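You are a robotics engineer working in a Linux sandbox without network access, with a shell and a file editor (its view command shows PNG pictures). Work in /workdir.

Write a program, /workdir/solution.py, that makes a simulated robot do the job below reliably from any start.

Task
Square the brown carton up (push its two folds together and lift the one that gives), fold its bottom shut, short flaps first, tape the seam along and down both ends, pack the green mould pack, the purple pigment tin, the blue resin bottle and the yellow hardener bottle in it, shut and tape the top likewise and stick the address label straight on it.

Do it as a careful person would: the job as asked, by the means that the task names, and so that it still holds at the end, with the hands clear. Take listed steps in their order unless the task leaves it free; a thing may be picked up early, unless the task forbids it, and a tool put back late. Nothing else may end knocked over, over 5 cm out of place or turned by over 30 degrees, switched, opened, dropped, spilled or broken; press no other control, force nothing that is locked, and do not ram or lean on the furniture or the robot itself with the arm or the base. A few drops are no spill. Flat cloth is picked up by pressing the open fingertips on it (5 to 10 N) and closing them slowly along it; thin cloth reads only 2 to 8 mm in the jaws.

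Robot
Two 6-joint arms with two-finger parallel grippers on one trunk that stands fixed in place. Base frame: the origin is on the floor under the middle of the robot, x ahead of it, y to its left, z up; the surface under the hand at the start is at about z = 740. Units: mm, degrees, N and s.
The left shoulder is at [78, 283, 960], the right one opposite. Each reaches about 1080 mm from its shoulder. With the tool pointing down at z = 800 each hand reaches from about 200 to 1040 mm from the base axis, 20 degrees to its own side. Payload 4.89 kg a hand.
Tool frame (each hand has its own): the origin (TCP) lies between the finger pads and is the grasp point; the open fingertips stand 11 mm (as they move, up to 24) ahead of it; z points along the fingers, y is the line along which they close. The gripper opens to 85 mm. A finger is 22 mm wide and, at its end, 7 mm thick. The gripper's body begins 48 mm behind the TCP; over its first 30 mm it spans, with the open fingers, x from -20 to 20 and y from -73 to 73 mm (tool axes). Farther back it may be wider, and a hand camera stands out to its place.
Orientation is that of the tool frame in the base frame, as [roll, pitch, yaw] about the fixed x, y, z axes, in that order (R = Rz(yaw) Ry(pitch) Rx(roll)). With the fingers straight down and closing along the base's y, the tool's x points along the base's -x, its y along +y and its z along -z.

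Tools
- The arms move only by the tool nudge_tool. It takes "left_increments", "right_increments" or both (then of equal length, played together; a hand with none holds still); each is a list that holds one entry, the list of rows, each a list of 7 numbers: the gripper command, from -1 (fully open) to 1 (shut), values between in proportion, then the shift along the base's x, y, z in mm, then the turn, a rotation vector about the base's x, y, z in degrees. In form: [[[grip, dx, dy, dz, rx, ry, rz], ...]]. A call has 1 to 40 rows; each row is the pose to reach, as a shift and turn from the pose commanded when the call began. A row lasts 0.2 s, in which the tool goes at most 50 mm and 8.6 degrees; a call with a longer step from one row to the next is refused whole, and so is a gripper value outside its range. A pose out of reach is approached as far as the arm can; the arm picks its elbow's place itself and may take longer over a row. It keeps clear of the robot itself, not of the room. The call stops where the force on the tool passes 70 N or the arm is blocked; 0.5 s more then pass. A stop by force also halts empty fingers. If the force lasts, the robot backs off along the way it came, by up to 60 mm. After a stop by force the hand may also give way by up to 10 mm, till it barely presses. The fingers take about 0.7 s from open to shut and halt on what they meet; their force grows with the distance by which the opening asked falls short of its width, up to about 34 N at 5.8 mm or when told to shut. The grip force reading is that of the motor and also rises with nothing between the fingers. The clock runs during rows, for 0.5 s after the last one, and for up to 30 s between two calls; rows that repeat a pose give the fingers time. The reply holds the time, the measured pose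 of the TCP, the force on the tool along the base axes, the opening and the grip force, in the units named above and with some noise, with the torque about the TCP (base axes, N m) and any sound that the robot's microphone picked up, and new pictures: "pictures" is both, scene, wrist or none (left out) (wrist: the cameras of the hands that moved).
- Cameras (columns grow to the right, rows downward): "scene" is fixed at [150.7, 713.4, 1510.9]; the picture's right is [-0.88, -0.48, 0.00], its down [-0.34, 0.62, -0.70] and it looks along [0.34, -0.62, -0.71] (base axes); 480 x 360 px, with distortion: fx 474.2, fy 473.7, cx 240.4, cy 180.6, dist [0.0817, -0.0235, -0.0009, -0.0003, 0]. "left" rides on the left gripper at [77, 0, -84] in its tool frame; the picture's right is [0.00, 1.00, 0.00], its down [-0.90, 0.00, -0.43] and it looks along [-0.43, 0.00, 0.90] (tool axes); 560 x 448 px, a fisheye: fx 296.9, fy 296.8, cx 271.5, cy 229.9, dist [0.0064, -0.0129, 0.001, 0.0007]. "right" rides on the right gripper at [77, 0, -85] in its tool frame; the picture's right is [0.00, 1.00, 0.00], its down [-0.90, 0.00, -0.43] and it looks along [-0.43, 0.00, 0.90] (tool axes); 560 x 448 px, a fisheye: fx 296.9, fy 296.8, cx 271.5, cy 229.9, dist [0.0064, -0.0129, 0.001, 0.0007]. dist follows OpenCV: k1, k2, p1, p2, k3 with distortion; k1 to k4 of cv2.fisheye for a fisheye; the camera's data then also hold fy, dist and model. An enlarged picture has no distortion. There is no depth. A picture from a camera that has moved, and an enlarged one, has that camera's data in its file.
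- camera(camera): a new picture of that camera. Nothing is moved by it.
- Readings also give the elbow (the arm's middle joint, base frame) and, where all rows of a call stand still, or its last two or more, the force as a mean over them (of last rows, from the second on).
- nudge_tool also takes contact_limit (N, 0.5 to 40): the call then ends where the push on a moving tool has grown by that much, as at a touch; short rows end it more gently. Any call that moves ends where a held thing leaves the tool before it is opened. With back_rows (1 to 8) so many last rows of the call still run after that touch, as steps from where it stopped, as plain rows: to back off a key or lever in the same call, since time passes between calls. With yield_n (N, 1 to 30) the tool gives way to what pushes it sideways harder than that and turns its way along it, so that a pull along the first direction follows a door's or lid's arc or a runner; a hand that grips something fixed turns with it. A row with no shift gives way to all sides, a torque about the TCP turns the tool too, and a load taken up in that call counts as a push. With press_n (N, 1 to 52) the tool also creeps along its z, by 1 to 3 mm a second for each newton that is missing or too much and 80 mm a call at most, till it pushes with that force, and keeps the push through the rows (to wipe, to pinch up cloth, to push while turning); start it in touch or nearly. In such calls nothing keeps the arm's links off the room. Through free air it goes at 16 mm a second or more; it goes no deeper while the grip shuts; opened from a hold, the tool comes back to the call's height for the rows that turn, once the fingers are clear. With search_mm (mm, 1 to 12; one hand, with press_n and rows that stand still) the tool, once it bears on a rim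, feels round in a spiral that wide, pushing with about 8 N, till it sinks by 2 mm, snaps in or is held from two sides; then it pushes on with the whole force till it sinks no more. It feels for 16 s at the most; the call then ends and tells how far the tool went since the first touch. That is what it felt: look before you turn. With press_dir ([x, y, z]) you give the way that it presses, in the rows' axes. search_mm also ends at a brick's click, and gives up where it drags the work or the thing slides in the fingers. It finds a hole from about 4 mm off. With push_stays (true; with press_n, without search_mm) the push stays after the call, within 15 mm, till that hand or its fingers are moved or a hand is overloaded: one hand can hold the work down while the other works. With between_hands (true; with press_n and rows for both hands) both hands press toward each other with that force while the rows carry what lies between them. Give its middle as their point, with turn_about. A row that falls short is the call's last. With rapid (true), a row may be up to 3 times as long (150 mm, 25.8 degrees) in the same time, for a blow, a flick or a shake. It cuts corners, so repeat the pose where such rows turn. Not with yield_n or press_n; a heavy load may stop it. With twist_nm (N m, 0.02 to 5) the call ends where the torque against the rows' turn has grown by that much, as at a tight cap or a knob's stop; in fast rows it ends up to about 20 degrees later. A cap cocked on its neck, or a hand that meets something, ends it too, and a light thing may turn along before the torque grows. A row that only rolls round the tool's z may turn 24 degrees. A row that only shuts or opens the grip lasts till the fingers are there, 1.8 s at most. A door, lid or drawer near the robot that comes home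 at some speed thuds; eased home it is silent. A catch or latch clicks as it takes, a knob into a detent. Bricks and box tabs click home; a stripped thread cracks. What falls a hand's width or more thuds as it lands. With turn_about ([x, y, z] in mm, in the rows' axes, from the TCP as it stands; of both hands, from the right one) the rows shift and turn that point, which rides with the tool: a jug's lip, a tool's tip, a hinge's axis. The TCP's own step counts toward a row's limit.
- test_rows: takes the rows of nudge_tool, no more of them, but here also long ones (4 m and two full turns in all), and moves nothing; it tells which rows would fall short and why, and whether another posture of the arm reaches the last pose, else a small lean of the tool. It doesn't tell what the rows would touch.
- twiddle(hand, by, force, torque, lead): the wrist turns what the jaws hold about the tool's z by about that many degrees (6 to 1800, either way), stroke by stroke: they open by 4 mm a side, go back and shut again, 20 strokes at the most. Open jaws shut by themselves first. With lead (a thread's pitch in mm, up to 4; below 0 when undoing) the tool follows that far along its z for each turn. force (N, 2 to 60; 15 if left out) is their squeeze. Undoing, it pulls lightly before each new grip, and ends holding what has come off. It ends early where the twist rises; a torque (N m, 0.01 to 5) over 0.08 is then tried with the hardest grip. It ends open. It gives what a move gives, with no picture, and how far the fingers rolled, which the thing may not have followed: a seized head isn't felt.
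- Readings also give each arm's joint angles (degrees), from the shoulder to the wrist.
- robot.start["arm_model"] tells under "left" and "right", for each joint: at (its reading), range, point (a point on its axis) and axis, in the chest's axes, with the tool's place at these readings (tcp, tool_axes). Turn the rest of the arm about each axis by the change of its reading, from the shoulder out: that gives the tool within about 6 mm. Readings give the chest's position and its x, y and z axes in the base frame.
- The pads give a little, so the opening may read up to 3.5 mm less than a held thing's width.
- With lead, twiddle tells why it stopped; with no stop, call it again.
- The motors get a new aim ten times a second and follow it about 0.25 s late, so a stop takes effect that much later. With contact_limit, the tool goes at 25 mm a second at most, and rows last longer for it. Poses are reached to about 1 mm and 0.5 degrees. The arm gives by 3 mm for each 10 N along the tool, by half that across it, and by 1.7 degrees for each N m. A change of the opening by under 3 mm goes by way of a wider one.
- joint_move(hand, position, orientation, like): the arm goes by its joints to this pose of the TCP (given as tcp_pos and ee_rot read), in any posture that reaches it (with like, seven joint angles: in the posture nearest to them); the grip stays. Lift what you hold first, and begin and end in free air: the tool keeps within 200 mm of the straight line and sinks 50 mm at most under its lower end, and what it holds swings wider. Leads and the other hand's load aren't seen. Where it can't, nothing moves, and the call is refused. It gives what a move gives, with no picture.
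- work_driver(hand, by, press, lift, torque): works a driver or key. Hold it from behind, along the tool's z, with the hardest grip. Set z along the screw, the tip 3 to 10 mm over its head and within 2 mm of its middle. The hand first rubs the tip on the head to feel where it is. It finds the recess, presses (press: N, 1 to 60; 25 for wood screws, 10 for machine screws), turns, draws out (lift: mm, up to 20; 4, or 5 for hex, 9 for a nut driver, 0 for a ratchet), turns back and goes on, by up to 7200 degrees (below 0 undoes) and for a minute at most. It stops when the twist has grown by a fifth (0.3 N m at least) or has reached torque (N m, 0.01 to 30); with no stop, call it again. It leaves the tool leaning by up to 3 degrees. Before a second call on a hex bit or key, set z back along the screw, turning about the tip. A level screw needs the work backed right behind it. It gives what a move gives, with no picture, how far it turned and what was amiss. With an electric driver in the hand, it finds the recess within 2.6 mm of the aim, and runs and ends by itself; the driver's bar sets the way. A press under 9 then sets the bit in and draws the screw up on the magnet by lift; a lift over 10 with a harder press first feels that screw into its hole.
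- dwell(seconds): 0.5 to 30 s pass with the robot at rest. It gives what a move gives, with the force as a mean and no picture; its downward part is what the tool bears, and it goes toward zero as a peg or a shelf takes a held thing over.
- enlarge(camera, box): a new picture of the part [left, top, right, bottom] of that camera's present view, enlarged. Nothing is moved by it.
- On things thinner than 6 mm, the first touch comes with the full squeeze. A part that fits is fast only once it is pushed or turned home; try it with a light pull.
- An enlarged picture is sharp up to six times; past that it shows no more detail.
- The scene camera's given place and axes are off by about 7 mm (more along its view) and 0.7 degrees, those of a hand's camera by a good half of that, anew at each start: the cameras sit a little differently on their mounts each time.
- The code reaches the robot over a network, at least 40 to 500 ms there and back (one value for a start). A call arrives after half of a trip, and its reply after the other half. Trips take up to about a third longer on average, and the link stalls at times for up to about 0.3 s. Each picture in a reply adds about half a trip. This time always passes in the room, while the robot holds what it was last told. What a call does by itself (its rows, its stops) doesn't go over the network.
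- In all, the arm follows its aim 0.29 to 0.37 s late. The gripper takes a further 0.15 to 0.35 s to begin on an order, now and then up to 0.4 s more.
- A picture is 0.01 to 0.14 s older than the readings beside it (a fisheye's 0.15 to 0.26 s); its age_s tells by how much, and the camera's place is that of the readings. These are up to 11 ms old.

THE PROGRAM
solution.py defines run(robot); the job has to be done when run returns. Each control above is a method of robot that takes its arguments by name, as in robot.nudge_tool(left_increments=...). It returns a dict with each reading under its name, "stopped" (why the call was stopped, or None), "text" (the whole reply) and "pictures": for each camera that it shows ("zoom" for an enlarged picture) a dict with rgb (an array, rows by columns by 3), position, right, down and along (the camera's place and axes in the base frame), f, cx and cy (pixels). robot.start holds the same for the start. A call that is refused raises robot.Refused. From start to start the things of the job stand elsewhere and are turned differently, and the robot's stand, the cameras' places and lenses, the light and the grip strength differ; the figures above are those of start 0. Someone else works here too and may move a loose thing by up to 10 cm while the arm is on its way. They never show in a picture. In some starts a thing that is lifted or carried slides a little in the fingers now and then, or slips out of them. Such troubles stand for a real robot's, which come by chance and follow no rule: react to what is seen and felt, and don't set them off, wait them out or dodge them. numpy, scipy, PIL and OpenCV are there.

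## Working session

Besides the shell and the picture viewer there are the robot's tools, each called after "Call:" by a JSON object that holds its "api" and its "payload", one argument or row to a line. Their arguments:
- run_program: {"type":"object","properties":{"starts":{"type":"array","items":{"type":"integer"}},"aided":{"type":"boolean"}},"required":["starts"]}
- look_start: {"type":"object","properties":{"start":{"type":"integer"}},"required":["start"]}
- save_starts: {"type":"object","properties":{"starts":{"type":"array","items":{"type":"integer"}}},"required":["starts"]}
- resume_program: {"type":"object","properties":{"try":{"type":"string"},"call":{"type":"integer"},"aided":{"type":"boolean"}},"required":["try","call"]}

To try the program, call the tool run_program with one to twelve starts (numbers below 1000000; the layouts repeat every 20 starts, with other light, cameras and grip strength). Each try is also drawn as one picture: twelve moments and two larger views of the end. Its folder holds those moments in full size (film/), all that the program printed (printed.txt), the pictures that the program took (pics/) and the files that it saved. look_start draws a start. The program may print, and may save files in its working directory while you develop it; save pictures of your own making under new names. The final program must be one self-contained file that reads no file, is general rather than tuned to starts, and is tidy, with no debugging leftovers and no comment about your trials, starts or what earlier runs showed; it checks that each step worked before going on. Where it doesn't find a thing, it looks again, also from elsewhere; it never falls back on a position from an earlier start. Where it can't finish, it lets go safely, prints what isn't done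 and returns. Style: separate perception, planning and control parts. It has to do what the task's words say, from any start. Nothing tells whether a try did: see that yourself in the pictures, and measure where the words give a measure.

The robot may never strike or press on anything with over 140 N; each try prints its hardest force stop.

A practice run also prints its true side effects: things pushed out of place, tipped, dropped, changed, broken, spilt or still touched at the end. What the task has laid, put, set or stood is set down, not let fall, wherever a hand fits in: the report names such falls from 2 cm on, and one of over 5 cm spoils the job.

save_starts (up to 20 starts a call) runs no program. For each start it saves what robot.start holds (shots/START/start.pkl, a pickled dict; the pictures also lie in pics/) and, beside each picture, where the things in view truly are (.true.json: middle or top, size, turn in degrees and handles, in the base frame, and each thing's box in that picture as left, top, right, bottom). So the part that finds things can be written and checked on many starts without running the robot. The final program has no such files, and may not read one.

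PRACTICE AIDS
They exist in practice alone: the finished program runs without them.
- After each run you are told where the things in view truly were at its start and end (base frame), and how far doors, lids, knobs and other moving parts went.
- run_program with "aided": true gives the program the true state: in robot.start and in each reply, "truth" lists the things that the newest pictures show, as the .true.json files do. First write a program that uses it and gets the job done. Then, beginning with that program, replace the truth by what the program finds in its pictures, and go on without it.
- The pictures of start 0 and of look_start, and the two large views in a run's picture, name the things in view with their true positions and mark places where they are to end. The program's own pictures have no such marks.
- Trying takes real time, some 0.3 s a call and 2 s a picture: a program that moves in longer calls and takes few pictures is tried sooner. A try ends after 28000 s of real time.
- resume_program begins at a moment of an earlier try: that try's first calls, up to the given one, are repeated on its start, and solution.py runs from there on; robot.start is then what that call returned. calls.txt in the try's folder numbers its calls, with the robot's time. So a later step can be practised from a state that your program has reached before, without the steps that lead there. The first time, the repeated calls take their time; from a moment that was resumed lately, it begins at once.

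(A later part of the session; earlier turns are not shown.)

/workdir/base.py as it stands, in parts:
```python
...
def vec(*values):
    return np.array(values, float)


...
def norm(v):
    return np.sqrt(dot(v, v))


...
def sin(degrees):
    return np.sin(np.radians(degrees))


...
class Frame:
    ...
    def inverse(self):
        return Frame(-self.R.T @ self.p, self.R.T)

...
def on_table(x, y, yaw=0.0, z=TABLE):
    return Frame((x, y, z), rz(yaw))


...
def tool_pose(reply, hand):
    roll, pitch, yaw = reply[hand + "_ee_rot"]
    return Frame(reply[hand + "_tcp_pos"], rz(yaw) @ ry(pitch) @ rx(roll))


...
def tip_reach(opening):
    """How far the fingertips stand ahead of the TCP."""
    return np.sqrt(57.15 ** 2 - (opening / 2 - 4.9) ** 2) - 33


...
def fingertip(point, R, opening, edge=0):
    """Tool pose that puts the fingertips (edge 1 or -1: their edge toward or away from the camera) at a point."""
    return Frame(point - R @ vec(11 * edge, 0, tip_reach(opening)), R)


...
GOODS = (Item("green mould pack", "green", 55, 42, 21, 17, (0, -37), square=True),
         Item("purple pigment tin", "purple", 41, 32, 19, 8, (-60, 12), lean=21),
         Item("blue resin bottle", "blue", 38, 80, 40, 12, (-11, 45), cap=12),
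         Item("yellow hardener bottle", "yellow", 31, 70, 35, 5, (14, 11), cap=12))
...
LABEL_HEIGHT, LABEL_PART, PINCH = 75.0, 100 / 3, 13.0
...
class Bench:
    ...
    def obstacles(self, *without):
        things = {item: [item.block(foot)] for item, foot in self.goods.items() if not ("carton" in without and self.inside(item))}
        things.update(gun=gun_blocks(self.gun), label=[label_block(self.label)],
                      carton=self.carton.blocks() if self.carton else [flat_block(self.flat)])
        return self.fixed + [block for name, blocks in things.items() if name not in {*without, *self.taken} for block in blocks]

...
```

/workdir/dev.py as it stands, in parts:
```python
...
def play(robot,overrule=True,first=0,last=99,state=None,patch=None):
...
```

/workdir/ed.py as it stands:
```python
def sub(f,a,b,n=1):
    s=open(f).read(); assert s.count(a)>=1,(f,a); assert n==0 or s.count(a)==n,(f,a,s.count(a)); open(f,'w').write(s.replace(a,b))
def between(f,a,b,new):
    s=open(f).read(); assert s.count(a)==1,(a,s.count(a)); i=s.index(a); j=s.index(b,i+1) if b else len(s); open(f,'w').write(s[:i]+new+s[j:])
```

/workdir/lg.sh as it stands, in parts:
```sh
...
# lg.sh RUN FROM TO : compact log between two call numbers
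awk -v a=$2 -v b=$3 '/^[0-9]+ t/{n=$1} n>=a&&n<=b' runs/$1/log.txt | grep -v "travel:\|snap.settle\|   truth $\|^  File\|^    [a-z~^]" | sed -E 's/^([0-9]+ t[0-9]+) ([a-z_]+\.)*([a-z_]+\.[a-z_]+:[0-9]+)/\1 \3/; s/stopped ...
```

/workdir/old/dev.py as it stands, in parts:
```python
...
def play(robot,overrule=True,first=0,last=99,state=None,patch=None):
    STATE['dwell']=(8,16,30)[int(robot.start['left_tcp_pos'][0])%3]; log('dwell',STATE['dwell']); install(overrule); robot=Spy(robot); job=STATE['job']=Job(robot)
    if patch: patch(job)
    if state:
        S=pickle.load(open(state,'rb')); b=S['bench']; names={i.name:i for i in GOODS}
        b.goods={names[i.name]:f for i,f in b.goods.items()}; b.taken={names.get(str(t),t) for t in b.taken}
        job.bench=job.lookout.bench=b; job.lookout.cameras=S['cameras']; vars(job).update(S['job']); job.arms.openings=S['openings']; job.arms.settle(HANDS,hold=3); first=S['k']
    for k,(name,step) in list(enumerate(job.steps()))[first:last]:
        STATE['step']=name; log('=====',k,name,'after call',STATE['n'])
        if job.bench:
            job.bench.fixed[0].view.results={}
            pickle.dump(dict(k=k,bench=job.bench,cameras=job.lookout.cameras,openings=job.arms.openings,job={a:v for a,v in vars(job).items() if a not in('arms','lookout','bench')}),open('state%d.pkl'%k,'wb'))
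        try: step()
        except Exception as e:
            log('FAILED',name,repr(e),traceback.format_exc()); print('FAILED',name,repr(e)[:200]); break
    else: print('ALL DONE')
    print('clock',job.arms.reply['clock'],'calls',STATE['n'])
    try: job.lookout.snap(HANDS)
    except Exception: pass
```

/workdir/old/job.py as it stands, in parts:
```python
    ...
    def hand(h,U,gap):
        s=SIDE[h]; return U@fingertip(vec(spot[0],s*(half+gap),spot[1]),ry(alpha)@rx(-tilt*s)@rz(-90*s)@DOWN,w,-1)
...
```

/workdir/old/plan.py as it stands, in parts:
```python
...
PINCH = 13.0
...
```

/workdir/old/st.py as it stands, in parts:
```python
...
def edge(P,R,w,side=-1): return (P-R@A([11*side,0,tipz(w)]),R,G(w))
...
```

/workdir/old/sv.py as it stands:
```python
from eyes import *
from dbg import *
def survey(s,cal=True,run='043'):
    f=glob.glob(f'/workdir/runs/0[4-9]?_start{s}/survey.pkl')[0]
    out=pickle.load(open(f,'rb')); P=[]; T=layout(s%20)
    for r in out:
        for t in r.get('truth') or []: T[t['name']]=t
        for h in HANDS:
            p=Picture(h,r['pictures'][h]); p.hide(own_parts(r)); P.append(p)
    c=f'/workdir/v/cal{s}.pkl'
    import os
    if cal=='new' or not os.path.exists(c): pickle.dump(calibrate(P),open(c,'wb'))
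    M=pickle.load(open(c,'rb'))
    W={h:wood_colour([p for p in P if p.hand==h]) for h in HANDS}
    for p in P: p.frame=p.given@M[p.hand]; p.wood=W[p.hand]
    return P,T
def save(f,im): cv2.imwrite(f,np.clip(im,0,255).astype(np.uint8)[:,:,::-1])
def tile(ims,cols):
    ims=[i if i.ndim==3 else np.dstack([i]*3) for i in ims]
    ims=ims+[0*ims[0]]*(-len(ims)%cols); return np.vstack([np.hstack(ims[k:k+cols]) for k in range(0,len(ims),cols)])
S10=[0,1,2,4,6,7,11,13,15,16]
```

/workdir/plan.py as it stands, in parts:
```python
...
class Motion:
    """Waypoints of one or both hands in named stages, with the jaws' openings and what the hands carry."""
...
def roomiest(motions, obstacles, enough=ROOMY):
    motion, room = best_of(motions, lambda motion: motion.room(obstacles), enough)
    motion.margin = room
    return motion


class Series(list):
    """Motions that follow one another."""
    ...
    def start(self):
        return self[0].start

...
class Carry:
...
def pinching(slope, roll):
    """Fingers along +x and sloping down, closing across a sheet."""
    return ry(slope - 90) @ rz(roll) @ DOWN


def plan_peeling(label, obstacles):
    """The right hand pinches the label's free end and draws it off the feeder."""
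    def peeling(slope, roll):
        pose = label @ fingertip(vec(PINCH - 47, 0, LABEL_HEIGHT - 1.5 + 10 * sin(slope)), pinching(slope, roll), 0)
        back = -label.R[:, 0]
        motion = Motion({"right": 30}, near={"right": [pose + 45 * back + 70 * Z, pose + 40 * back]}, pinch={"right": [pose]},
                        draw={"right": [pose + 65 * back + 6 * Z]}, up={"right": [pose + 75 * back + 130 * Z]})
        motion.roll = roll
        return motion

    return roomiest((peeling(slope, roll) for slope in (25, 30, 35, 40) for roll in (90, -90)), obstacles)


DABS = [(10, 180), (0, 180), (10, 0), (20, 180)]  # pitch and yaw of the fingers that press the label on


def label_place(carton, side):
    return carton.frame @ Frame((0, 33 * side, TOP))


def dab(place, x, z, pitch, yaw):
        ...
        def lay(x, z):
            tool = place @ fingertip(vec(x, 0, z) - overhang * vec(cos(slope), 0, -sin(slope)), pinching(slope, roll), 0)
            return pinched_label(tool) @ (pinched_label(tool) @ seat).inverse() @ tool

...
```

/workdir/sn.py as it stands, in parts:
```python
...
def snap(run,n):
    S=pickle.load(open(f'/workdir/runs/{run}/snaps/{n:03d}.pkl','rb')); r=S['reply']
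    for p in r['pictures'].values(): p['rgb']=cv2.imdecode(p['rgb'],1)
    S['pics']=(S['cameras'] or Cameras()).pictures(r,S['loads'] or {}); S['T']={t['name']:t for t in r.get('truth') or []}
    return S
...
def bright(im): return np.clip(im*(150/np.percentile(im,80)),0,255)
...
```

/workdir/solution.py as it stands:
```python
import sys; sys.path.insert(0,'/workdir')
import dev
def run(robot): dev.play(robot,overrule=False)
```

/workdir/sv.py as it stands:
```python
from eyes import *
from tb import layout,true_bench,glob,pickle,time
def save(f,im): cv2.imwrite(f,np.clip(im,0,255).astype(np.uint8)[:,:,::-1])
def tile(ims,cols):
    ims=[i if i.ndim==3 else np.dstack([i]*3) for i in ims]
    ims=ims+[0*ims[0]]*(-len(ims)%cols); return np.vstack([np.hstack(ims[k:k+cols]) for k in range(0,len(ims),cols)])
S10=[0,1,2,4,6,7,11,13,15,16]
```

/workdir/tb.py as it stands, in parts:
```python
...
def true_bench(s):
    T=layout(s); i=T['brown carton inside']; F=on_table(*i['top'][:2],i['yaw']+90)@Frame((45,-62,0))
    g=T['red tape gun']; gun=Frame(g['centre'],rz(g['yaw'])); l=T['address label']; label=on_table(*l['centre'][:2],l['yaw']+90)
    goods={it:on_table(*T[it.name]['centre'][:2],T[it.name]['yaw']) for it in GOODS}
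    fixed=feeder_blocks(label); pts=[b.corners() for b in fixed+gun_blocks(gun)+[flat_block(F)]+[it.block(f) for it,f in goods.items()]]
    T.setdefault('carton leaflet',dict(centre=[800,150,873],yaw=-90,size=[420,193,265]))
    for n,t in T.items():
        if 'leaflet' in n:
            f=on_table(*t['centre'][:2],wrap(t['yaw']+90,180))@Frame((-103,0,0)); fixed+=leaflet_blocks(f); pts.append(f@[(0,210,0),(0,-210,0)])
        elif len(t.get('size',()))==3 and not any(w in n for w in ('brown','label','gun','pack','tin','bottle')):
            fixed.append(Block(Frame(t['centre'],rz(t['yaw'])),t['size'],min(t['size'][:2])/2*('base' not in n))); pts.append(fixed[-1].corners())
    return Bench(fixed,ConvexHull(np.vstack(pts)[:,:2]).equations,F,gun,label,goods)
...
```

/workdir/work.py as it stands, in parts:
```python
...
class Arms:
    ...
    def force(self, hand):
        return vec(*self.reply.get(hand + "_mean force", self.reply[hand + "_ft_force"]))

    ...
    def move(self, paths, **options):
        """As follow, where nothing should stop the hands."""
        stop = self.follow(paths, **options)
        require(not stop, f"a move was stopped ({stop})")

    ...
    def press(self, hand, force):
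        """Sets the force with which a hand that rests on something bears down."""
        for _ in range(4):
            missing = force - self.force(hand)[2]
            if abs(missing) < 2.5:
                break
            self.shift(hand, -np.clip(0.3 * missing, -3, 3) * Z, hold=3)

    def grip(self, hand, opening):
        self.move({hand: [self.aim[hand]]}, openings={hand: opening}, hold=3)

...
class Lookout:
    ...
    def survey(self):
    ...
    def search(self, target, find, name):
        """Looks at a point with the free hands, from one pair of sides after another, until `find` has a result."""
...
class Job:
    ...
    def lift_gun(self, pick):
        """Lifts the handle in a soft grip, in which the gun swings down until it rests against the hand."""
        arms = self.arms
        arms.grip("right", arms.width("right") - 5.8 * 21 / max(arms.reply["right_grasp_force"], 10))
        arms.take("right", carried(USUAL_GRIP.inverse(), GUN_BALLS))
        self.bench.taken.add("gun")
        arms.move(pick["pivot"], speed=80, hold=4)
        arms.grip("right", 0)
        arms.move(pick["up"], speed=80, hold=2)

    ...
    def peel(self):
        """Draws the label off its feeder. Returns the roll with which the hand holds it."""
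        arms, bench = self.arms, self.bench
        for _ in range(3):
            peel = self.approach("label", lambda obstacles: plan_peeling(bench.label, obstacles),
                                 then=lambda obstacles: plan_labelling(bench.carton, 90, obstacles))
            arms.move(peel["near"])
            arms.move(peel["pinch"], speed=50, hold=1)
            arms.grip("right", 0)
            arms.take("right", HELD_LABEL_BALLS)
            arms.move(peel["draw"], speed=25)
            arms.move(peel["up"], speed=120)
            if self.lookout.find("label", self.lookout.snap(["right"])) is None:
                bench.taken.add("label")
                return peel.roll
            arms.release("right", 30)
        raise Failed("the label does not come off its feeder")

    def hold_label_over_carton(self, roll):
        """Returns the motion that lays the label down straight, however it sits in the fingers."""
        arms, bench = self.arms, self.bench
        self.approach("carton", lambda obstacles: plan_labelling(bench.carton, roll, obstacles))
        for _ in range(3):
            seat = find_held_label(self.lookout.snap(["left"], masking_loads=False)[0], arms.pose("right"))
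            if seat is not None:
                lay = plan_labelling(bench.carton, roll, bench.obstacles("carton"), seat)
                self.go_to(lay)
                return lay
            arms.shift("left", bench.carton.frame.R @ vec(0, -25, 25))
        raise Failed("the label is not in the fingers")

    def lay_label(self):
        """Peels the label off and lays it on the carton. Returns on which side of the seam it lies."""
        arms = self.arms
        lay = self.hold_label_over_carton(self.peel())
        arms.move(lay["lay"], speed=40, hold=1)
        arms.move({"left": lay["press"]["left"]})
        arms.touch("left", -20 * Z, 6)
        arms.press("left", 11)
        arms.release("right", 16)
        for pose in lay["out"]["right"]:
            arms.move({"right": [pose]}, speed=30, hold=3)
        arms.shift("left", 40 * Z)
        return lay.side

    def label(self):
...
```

View /workdir/v/a.png

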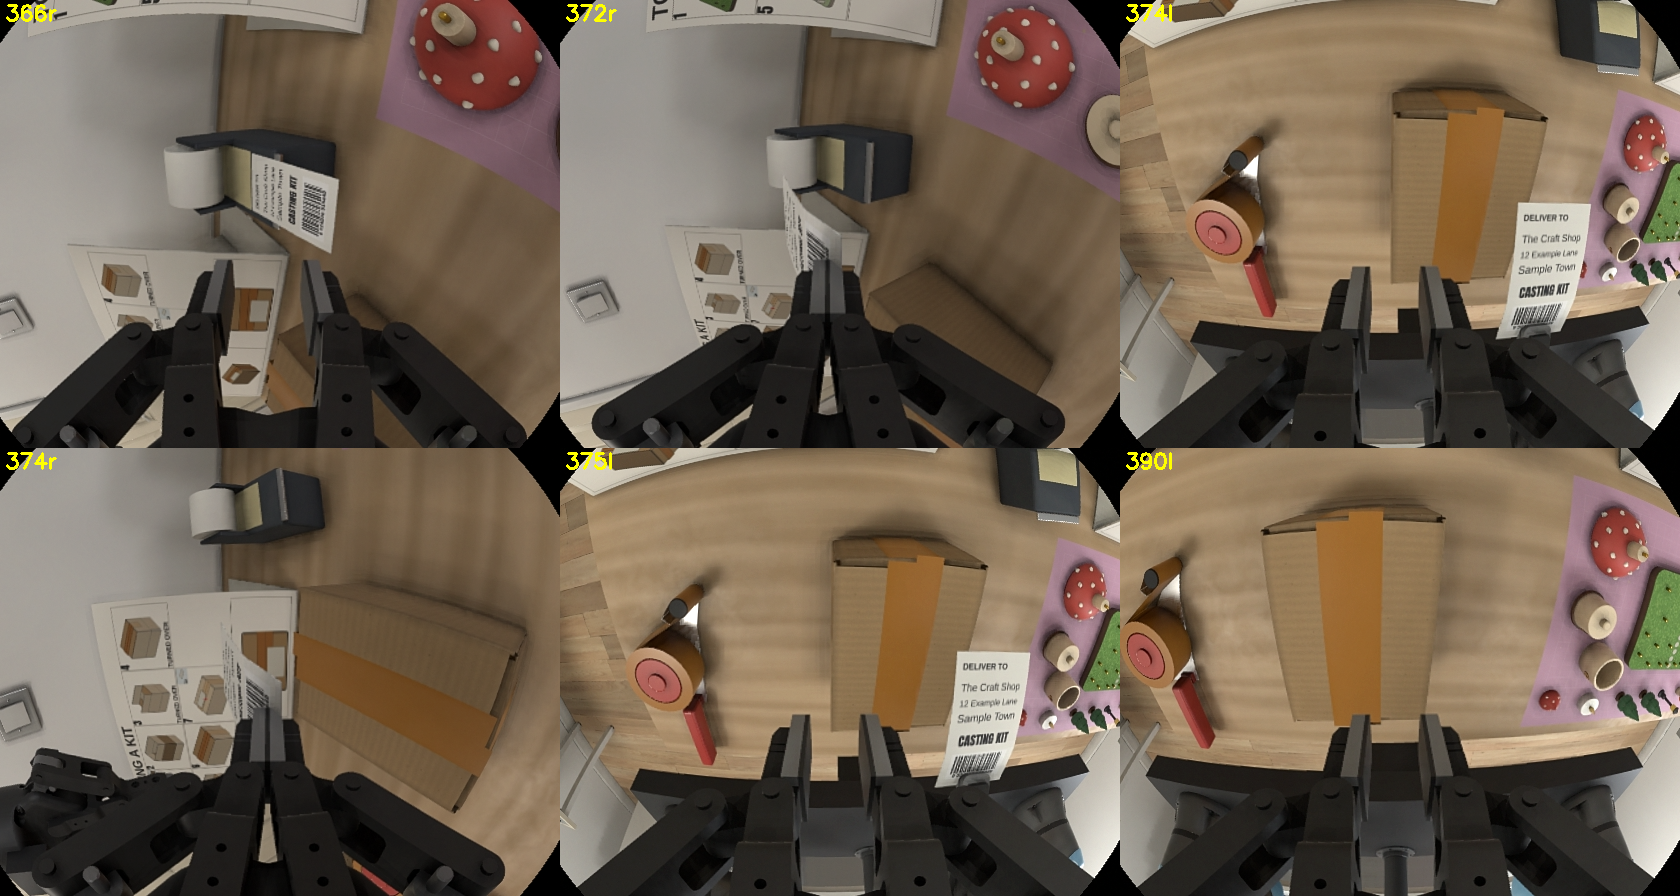

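```bash
cd /workdir; cat > t3.py <<'E'
from sn import *
import re
for d in sorted(glob.glob('runs/0[4-5]*')):
    try: L=open(d+'/log.txt').read()
    except: continue
    if '===== 13' not in L: continue
    L=L[L.index('===== 13'):].split('\n')
    run=d.split('/')[1]
    try:
        g=[l for l in L if 'peel.grip' in l][0]; n=int(g.split()[0])
        S0=snap(run,n-3); S1=snap(run,n+3)
    except Exception as e: print(run,'x',e); continue
    t0=S0['T']['address label']; t1=S1['T'].get('address label',{})
    r=S1['reply']; tool=tool_pose(r,'right')
    slope=np.degrees(np.arcsin(-tool.R[2,2]))
    m=re.search(r'r\[([^\]]*)\]e\[([^\]]*)\] F\[([^\]]*)\]',g); p=np.array(m[1].split(),float); e=np.array(m[2].split(),float)
    lab=on_table(*t0['centre'][:2],t0['yaw']+90)
    tip=lab.inverse()@(p+tool.R[:,2]*tip_reach(0))
    rel=tool.inverse()@t1['centre'] if t1 else None
    held=[l.strip()[16:] for l in L if 'find_held' in l]
    rl=[re.search(r'F\[[^\]]*\]',l)[0] for l in L if 'release.grip' in l]
    print(run,'slope %.0f'%slope,'roll',int(np.sign(tool.R[2,1])),'tip',tip.round(1),'ez',e[2],'F',m[3],'gf %.0f'%r['right_grasp_force'],'o',r['right_opening'],'tilt',t1.get('tilt'),'rel',rel.round(0) if rel is not None else None,held,rl)
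E
python3 t3.py
```

```text
046_start2 x list index out of range
046_start3 x list index out of range
048_start21 slope 30 roll -1 tip [-34.1  -1.   79. ] ez 0.7 F -1.   0.2  0.4 gf 25 o 0.3 tilt 39 rel [ 0.  6. 62.] ['[ 2.5 -0.3  0. ] -0.8'] ['F[ 0.1 -0.1  0.1]']
048_start26 slope 40 roll -1 tip [-35.4   1.1  78.6] ez -0.9 F -0.7 -0.1  0.1 gf 15 o 0.7 tilt 48 rel [-0.  5. 65.] ['[ 7.2 -1.9  0. ] 0.4'] ['F[ 0.1  0.1 -0.2]']
048_start35 slope 35 roll -1 tip [-34.6   0.3  79.3] ez 0.4 F -1.2 -0.1  0.3 gf 29 o 0.2 tilt 44 rel [-0.  6. 63.] ['[ 3.1 -1.6 -0. ] -0.0'] ['F[ 0.2 -0.  -0.3]']
051_start40 slope 35 roll -1 tip [-33.4   0.1  80.3] ez 0.9 F -1.1 -0.1  0.2 gf 17 o 0.3 tilt 44 rel [ 1.  6. 62.] ['[1.2 0.2 0. ] 1.7'] ['F[-0.1  0.2 -0.1]']
051_start44 slope 35 roll -1 tip [-35.5   0.4  78.3] ez -0.6 F -0.6 -0.   0.  gf 18 o 0.4 tilt 44 rel [ 0.  6. 63.] ['[ 6.3 -0.6  0. ] 0.4'] ['F[-0.2 -0.2 -0.2]']
051_start45 slope 30 roll -1 tip [-32.6   0.3  83.1] ez 4.7 F  3.6 -0.5  6.4 gf 20 o 0.5 tilt 39 rel [ 0.  6. 58.] ['[-1.9 -0.3  0. ] 0.4'] ['F[ 0.1 -0.1 -0.3]']
051_start47 slope 30 roll -1 tip [-34.1  -1.2  82.1] ez 3.3 F  1.9 -0.5  4.5 gf 13 o 0.5 tilt 39 rel [-2.  6. 59.] ['[-0.   1.9  0. ] -0.0'] ['F[0.  0.3 0.2]']
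051_start48 slope 30 roll -1 tip [-32.3   1.2  82. ] ez 3.8 F  2.7 -0.1  5.7 gf 16 o 0.7 tilt 40 rel [ 2.  6. 57.] ['[-3.4 -0.6  0. ] 0.0'] ['F[-0.2 -0.1  0.1]']
051_start49 slope 40 roll 1 tip [-35.   -0.1  79.6] ez 0.1 F -0.7 -0.2  0.  gf 14 o 0.4 tilt 48 rel [ 0. -5. 65.] ['[ 8.1 -0.6  0. ] -0.9'] ['F[ 0.1  0.2 -0.3]']
052_start50 slope 30 roll -1 tip [-32.3  -1.5  83. ] ez 4.3 F  3.5 -0.3  6.9 gf 31 o 0.4 tilt 40 rel [-1.  6. 57.] ['[-1.2  0.6 -0. ] -1.3'] ['F[0.5 0.2 1. ]']
052_start52 slope 35 roll -1 tip [-32.5  -2.   78.3] ez -0.8 F -0.6 -0.2  0.2 gf 25 o 0.1 tilt 17 rel [ -2. -13.  61.] ['[ 2.4 -7.8  0. ] -12.1'] ['F[ 4.3  0.8 -1.7]']
052_start53 slope 40 roll -1 tip [-34.1   1.8  80.6] ez 0.9 F -0.7  0.4  0.3 gf 21 o 0.3 tilt 48 rel [ 0.  5. 65.] ['[ 6.9 -0.3  0. ] -0.4'] ['F[ 0.4  0.1 -0.2]']
052_start54 slope 35 roll -1 tip [-32.4   0.   80.3] ez 1.0 F -0.4  0.   0.2 gf 29 o 0.4 tilt 44 rel [-1.  6. 62.] ['[2.8 1.2 0. ] 0.0'] ['F[ 0.1  0.1 -0.9]']
052_start56 slope 25 roll -1 tip [-32.7   0.   81.8] ez 4.4 F 1.1 1.3 4.  gf 27 o 0.5 tilt 35 rel [ 1.  6. 57.] ['[0.6 0.6 0. ] -0.9'] ['F[0.6 0.1 1.7]']
```

```bash
cd /workdir; ls runs/051_start47 runs/051_start47/film; for r in 051_start47 052_start50; do echo == $r; awk '/===== 13/{f=1} f' runs/$r/log.txt | cut -c1-170 | grep -v "place_carton\|truth\|settle" | head -36; done; sed -n '/^def find_held_label/,/^def find_stuck/p' eyes.py
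```

```text
runs/051_start47:
calls.txt
film.png
log.txt
printed.txt
snaps
solution.py
state1.pkl
state10.pkl
state11.pkl
state12.pkl
state13.pkl
state2.pkl
state3.pkl
state4.pkl
state5.pkl
state6.pkl
state7.pkl
state8.pkl
state9.pkl
== 051_start47
===== 13 stick the label on after call 329
330 t814 go_to.go_to.travel.<genexpr>:127 r[ 516 -190  902]e[-0.1  0.4  1. ] F[0.5 0.3 1.2] o30.5   
   find label got-true [-1.7 -0.8] 1.0 | known-true [-0.5 -0.1] 0.4 | got-known [-1.1 -0.7] 0.7 0.1s
   approached label margin 33
332 t816 label.peel:750 r[ 519 -193  833]e[-1.7 -1.9  2.5] F[ 0.2 -0.7  0.1] o30.5   
333 t818 label.peel:750 r[ 560 -200  831]e[-0.4 -0.4  0.7] F[-0.5  0.  -0.2] o30.5   
334 t820 label.peel.grip:725 r[ 560 -200  834]e[ 0.4 -0.9  3.3] F[ 1.9 -0.5  4.5] o1.5   
335 t824 label.peel:750 r[ 496 -187  837]e[-0.7 -1.   0.4] F[-0.2 -0.5  0.2] o0.5   
336 t826 label.peel:750 r[ 485 -184  961]e[-1.6 -0.2  0.3] F[-0.2 -0.3  0.6] o0.5   
   ** moved address label [614.0, -210.0, 815.0] -> [532.0, -192.0, 926.0] yaw -102.0 -102.0 tilt 39
   find label got-true None | known-true None | got-known None 0.1s
338 t829 go_to.go_to.travel.<genexpr>:127 l[ 502  112 1018]e[ 0.3  0.4 -1.1] F[-0.3 -0.5 -0.1] o20.2 r[403  10 984]e[-0.9 -0.   0.9] F[-1.5 -0.6 -0.6] o0.5   
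   ** moved address label [532.0, -192.0, 926.0] -> [446.0, 12.0, 944.0] yaw -102.0 -90.0 tilt 46
   find carton got-true [-0.6 -1. ] -0.1 | known-true [-0.1  0.3] 0.5 | got-known [-0.5 -1.2] -0.6 0.6s
   approached carton margin 11
   find_held_label [-0.   1.9  0. ] -0.0
341 t833 go_to.go_to.travel.<genexpr>:127 l[ 502  111 1019]e[0.4 0.2 0.1] F[ 0.8  0.2 -0.4] o20.2 r[403   8 984]e[-0.3 -0.1  1.1] F[0.3 0.4 0.8] o0.5   
342 t838 label:751 l[ 502  111 1019]e[ 0.3  0.2 -0. ] F[-0.2  0.   0.1] o20.2 r[387   8 874]e[-0.6 -0.6  0.1] F[ 0.3 -0.3 -0.3] o0.5   
343 t840 label:752 l[461  10 879]e[ 1.  -0.5  1.5] F[ 0.7  0.  -0.1] o20.2   
344 t841 label.touch:753 l[460  11 871] F[-0.3  0.5 -0.1] o20.2 STOP stopped in row 5 (left hand): the force on the tool changed by as much  
345 t843 label.release.grip:89 r[388   8 874]e[-0.3 -0.4  0.2] F[0.  0.3 0.2] o15.7   
346 t847 label:755 r[342   7 938]e[ 0.  -0.8 -0.1] F[-0.7  0.4  0.2] o15.7   
347 t848 label.shift:756 l[459  10 901]e[-0.7 -1.   0.5] F[0.1 0.6 1. ] o20.2   
348 t851 label.travel.<genexpr>:127 r[ 449 -331 1100]e[-0.9 -0.8  0.3] F[-0.1 -0.4 -0.5] o15.7   
349 t852 label:759 l[409  10 878]e[-0.9  0.   0.8] F[0.5 0.9 0.1] o20.2   
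350 t854 label.touch:760 l[409  10 871] F[ 0.  -0.1  0.7] o20.2 STOP stopped in row 5 (left hand): the force on the tool changed by as much  
351 t855 label.shift:761 l[410  11 895]e[ 0.7  0.5 -0.4] F[-0.4 -0.6  0. ] o20.2   
352 t856 label:759 l[442  11 877]e[-0.4  0.1 -0.3] F[ 0.3 -0.4  0.9] o20.2   
353 t858 label.touch:760 l[443  11 870] F[0.3 0.  1.4] o20.2 STOP stopped in row 5 (left hand): the force on the tool changed by as much  
354 t858 label.shift:761 l[443  10 894]e[ 0.3 -0.9 -1.1] F[-0.2 -0.5 -0.3] o20.2   
355 t860 label:759 l[478  10 876]e[ 1.9 -1.1 -0.9] F[ 1.  -0.4  0. ] o20.2   
356 t861 label.touch:760 l[476  10 869] F[0.3 0.  2.2] o20.2 STOP stopped in row 6 (left hand): the force on the tool changed by as much  
357 t862 label.shift:761 l[476  10 894]e[-0.3  0.1  0.8] F[0.4 0.  1.2] o20.2   
358 t863 label.shift:762 l[476  10 943]e[-0.1  0.7 -0.4] F[-0.8 -0.3 -0.1] o20.2   
359 t866 take_looks.go_to.travel.<genexpr>:127 l[ 511  117 1085]e[-0.6  1.5  1.4] F[ 0.5  0.8 -0.9] o85.4 r[ 362  -95 1085]e[-3.8 -1.4  0.8] F[0.5 0.  0.1] o85.2   
   ** moved green mould pack [439.0, 8.0, 764.0] -> [372.0, 1.0, 765.0] yaw -91.0 -113.0 tilt 0
== 052_start50
===== 13 stick the label on after call 368
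369 t868 go_to.go_to.travel.<genexpr>:127 r[ 545 -112  900]e[ 0.6 -0.8 -0.3] F[ 0.3 -0.6  0.3] o29.9   
   find label got-true [-1.6  0.2] 1.0 | known-true [-0.5  0. ] 0.3 | got-known [-1.1  0.1] 0.7 0.1s
   approached label margin 22
371 t870 label.lay_label.peel:783 r[ 548 -113  830]e[-0.8 -1.2 -0.3] F[-0.8  0.2 -1.1] o29.9   
372 t872 label.lay_label.peel:783 r[ 589 -115  830]e[ 0.5 -0.9 -0.3] F[-0.3  0.2  0. ] o29.9   
373 t874 label.lay_label.peel.grip:757 r[ 591 -116  835]e[ 2.2 -1.1  4.3] F[ 3.5 -0.3  6.9] o0.4   
374 t877 label.lay_label.peel:783 r[ 524 -110  836]e[0.1 0.2 0. ] F[1.1 1.3 0.8] o0.4   
375 t879 label.lay_label.peel:783 r[ 513 -111  962]e[-0.8 -1.1  1.2] F[-0.1 -1.4 -0.3] o0.4   
   ** moved address label [644.0, -118.0, 815.0] -> [559.0, -113.0, 928.0] yaw -94.0 -94.0 tilt 40
   find label got-true None | known-true None | got-known None 0.0s
377 t882 go_to.go_to.travel.<genexpr>:127 l[ 581  101 1020]e[-0.3  0.7  0.3] F[ 0.3  0.8 -0.1] o19.9 r[484  -2 985]e[-0.  -1.5  1.8] F[ 0.1 -0.3 -0.2] o0.4   
   ** moved address label [559.0, -113.0, 928.0] -> [525.0, -1.0, 945.0] yaw -94.0 -90.0 tilt 46
   find carton got-true [0.8 0. ] -0.2 | known-true [0.  0.3] 0.6 | got-known [ 0.7 -0.3] -0.8 0.3s
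   approached carton margin 24
   find_held_label [-1.2  0.6 -0. ] -1.3
380 t886 go_to.go_to.travel.<genexpr>:127 l[ 582  100 1020]e[0.5 0.1 0.2] F[ 0.1  0.5 -0.2] o19.9 r[482  -3 980]e[-0.1 -0.5  1.9] F[-0.2  0.2 -0.5] o0.4   
381 t890 label.lay_label:795 l[ 582  100 1020]e[0.5 0.3 0.2] F[ 0.   0.6 -0.2] o19.9 r[467  -3 870]e[ 0.6 -0.1  0.2] F[-0.5  0.2 -0.1] o0.4   
382 t892 label.lay_label:795 l[541  -1 879]e[ 1.7 -0.7  1.7] F[-0.7 -0.6 -0.1] o19.9   
383 t894 label.lay_label.touch:786 l[540   0 871] F[0.1 0.4 0.2] o19.9 STOP stopped in row 5 (left hand): the force on the tool changed by as much  
384 t895 label.lay_label.press.shift:78 l[540   0 871]e[ 0.  -0.1  2.8] F[-1.8  0.6  6.7] o19.9   
385 t897 label.lay_label.press.shift:78 l[540   0 871]e[-0.1  0.1  4. ] F[-1.2 -1.2  9.3] o20.6   
386 t899 label.lay_label.release.grip:89 r[466  -3 870]e[ 0.4 -0.2  0.4] F[0.5 0.2 1. ] o15.8   
387 t900 label.lay_label:795 r[453  -4 871]e[-0.1 -0.8 -1. ] F[-0.1 -0.2  0.4] o15.8   
388 t902 label.lay_label:795 r[440  -3 874]e[0.4 0.1 0.4] F[ 0.2 -0.2 -0.1] o15.8   
389 t905 label.lay_label:795 r[430  -4 900]e[ 0.3 -1.  -0.1] F[ 0.2 -0.1 -0. ] o15.8   
390 t907 label.lay_label:795 r[421  -5 934]e[ 0.7 -1.3 -0.1] F[-0.1 -0.2 -0.2] o15.8   
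391 t908 label.lay_label.shift:791 l[540   1 907]e[-0.7  1.   0.4] F[ 0.9  0.3 -0.3] o20.0   
392 t912 go_to.go_to.travel.<genexpr>:127 l[522  -1 999]e[-0.6 -0.3 -0.1] F[ 0.1 -1.1  0.9] o20.0 r[ 480 -330 1102]e[ 0.1 -0.3  1.8] F[-0.5  0.   0.2] o15.8   
   ** moved address label [525.0, -1.0, 945.0] -> [518.0, -1.0, 845.0] yaw -90.0 -88.0 tilt 0
   find carton got-true [-0.5  0. ] 1.1 | known-true [0.  0.3] 0.6 | got-known [-0.5 -0.3] 0.5 0.2s
   approached carton margin 45
394 t914 label:797 l[555   0 879]e[-1.  -0.   1.6] F[ 1.  -0.2  1.1] o20.0   
395 t916 label.touch:798 l[556   0 871] F[0.  0.1 1.1] o20.0 STOP stopped in row 5 (left hand): the force on the tool changed by as much  
396 t917 label.shift:799 l[556   0 896]e[-0.4  0.2  0.2] F[ 0.   0.1 -0.8] o20.0   
397 t918 label:797 l[524  -1 876]e[ 1.  -0.3 -1.5] F[ 0.2  0.  -0.1] o20.0   
def find_held_label(picture, tool):
    """How the label in the fingers is shifted and turned from its usual seat, from the other hand's picture; None if it shows none."""
    def fit(droop):
        steps = [vec(cos(angle), 0, -sin(angle)) * LABEL_PART for angle in (droop, 1.25 * droop)]
        spine = np.vstack([X * (PINCH - 50), np.cumsum([X * (LABEL_PART - 50), *steps], 0)])
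        edges = outline(np.vstack([spine + 27 * Y, spine[::-1] - 27 * Y]), 5)
        return (*align([(picture, edges[edges[:, 0, 0] > spine[0, 0] + 1])], pinched_label(tool), 15, 24), spine)

    label, score, spine = max(map(fit, range(0, 25, 4)), key=lambda found: found[1])
    margins = label @ np.vstack([line(spine[1] + y * Y, spine[3] + y * Y)[:, 0] for y in (-24, 24)])
    white = sample(picture.colour("cap"), picture.project(margins)).mean()
    return pinched_label(tool).inverse() @ label if score > 0.3 and white > 0.5 else None


def find_stuck_label(pictures, place):ls: cannot access 'runs/051_start47/film': No such file or directory
```

```bash
cd /workdir; cat > t3.py <<'E'
from sn import *
ims=[]
for run,n,h,box in (('052_start52',372,'r',(200,150,340,310)),('052_start52',374,'r',(200,150,340,310)),('052_start52',375,'l',(350,200,490,360)),('052_start52',392,'r',(170,130,380,370)),
   ('052_start50',376,'r',(200,150,340,310)),('052_start50',378,'r',(200,150,340,310)),('052_start50',379,'l',(350,200,490,360)),('052_start52',392,'l',(0,0,392,448))):
    p=[p for p in snap(run,n)['pics'] if p.hand[0]==h][0]
    ims.append(cv2.resize(bright(p.rgb)[box[1]:box[3],box[0]:box[2]].astype(np.uint8),(420,480),interpolation=cv2.INTER_CUBIC))
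save('v/a.png',tile(ims,4))
E
python3 t3.py; grep -n -i "label" old/job.py | head -20; grep -n "hinge\|pinch\|beta" runs/041*/solution.py | head -20
```

```text
(no output)
```

View /workdir/v/a.png

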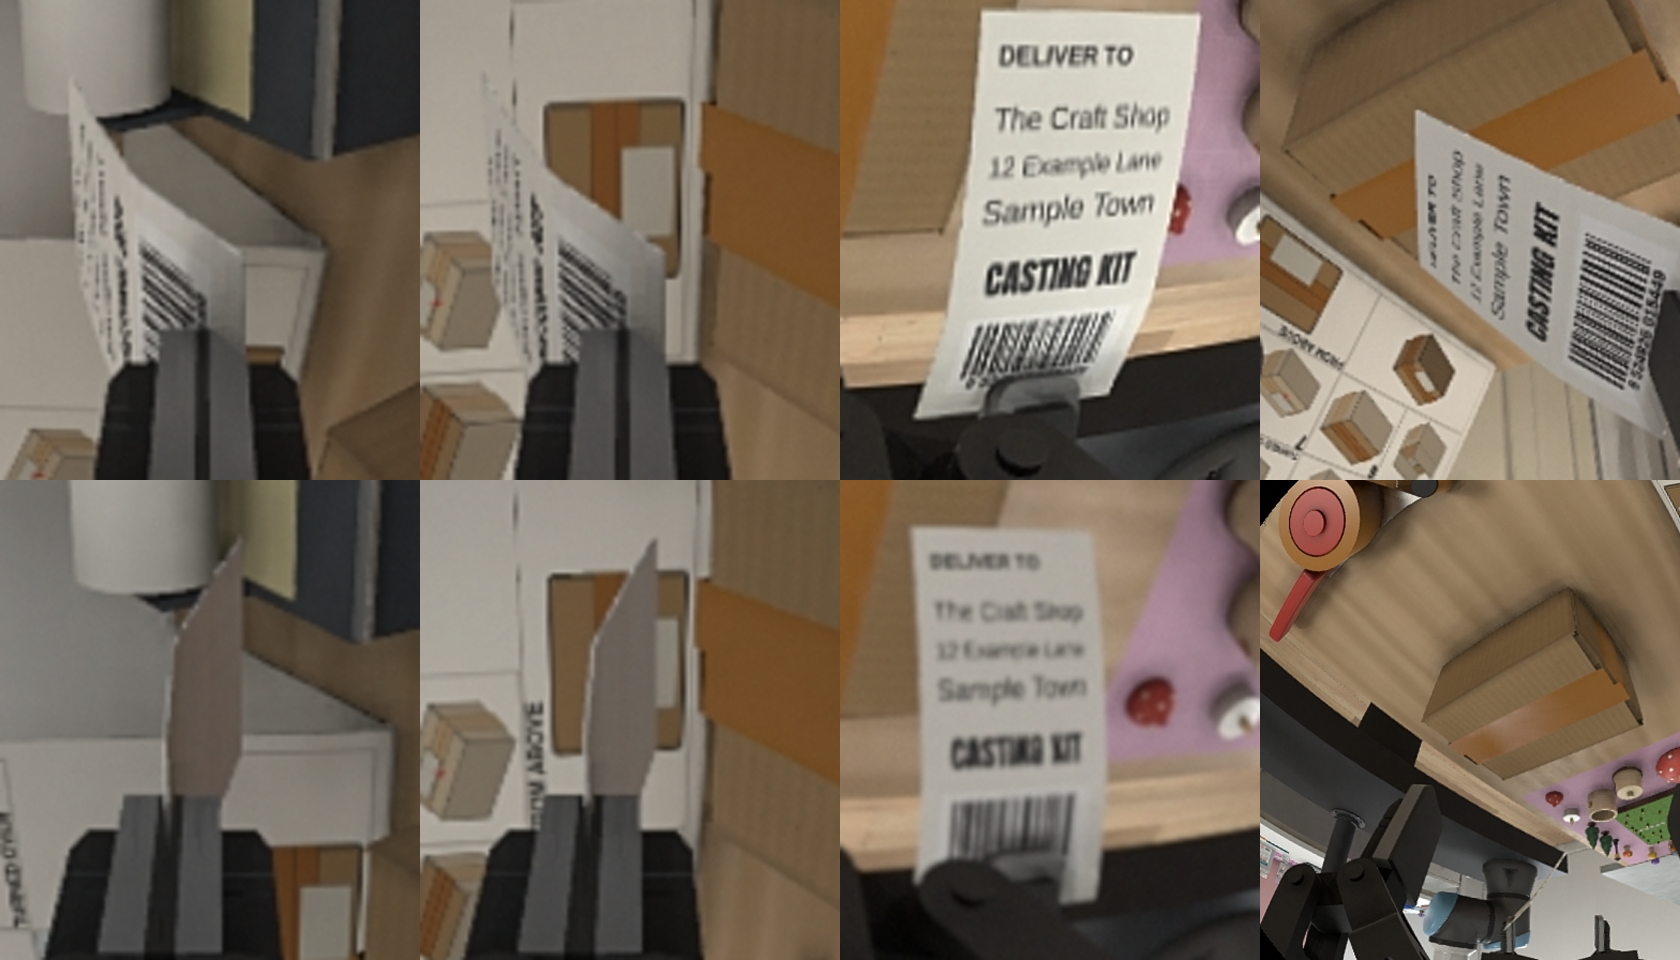

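```bash
cd /workdir
cat > e1.py <<'E'
from ed import *
between('plan.py','def plan_peeling(label, obstacles):','DABS = ','''def plan_peeling(label, obstacles):
    """The right hand pinches the label's free end and draws it off the feeder.

    The fingers point at the line about which that end bends up, and draw back as they shut, so as not to push on its edge."""
    def peeling(slope, roll):
        def pinch(opening):
            R, gap = pinching(slope, roll), np.sqrt(LABEL_PART ** 2 - opening ** 2 / 4) - PINCH - opening / 30
            return label @ fingertip(vec(LABEL_PART - 50, 0, LABEL_HEIGHT) - gap * R[:, 2], R, opening)

        openings, back = np.linspace(2 * LABEL_PART * sin(slope) + 8, 0, 7), -label.R[:, 0]
        poses = list(map(pinch, openings))
        motion = Motion({"right": openings[0]}, near={"right": [poses[0] + 45 * back + 62 * Z, poses[0] + 40 * back]}, pinch={"right": poses},
                        draw={"right": [poses[-1] + 65 * back + 3 * Z]}, up={"right": [poses[-1] + 75 * back + 125 * Z]})
        motion.roll, motion.steps = roll, list(zip(poses, openings))
        return motion

    return roomiest((peeling(slope, roll) for slope in (25, 30, 35, 40) for roll in (90, -90)), obstacles)


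''')
sub('work.py','''            arms.move(peel["pinch"], speed=50, hold=1)
            arms.grip("right", 0)
''','''            for pose, opening in peel.steps:
                arms.move({"right": [pose]}, speed=50, openings={"right": opening}, hold=2)
''')
sub('work.py','''        for pose in lay["out"]["right"]:
            arms.move({"right": [pose]}, speed=30, hold=3)
''','''        for pose in lay["out"]["right"]:
            if norm(arms.force("right")) > 3:
                arms.press("left", 28)
            arms.move({"right": [pose]}, speed=30, hold=3)
''')
E
cat ed.py; python3 e1.py; cat sol_dev.py
cat > solution.py <<'E'
import sys; sys.path.insert(0,'/workdir')
import dev, plan, work
from dev import *
def run(robot):
    def patch(job):
        def test():
            b=job.bench=job.lookout.survey(); arms=job.arms
            slope=(40,35,30,25,35,40)[int(abs(robot.start['left_tcp_pos'][0]*10))%6]
            r0=plan.roomiest
            def pp(label,obs):
                plan.roomiest=lambda ms,o: r0(list(ms)[(slope-25)//5*2:],o)
                try: return plan.plan_peeling(label,obs)
                finally: plan.roomiest=r0
            work.plan_peeling=pp
            ap=job.approach
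            job.approach=lambda thing,planner,*a,then=None: ap(thing,planner,*a)
            job.busy=Series([pp(b.label,b.obstacles('label',*GOODS))]); job.top_spot=on_table(515,30)
            job.peel(); job.lookout.snap(['right'])
        job.steps=lambda:[('label',test)]
    dev.play(robot,overrule=False,patch=patch)
E
```

```text
def sub(f,a,b,n=1):
    s=open(f).read(); assert s.count(a)>=1,(f,a); assert n==0 or s.count(a)==n,(f,a,s.count(a)); open(f,'w').write(s.replace(a,b))
def between(f,a,b,new):
    s=open(f).read(); assert s.count(a)==1,(a,s.count(a)); i=s.index(a); j=s.index(b,i+1) if b else len(s); open(f,'w').write(s[:i]+new+s[j:])
import sys; sys.path.insert(0,'/workdir')
import dev
def run(robot): dev.play(robot,overrule=False)
```

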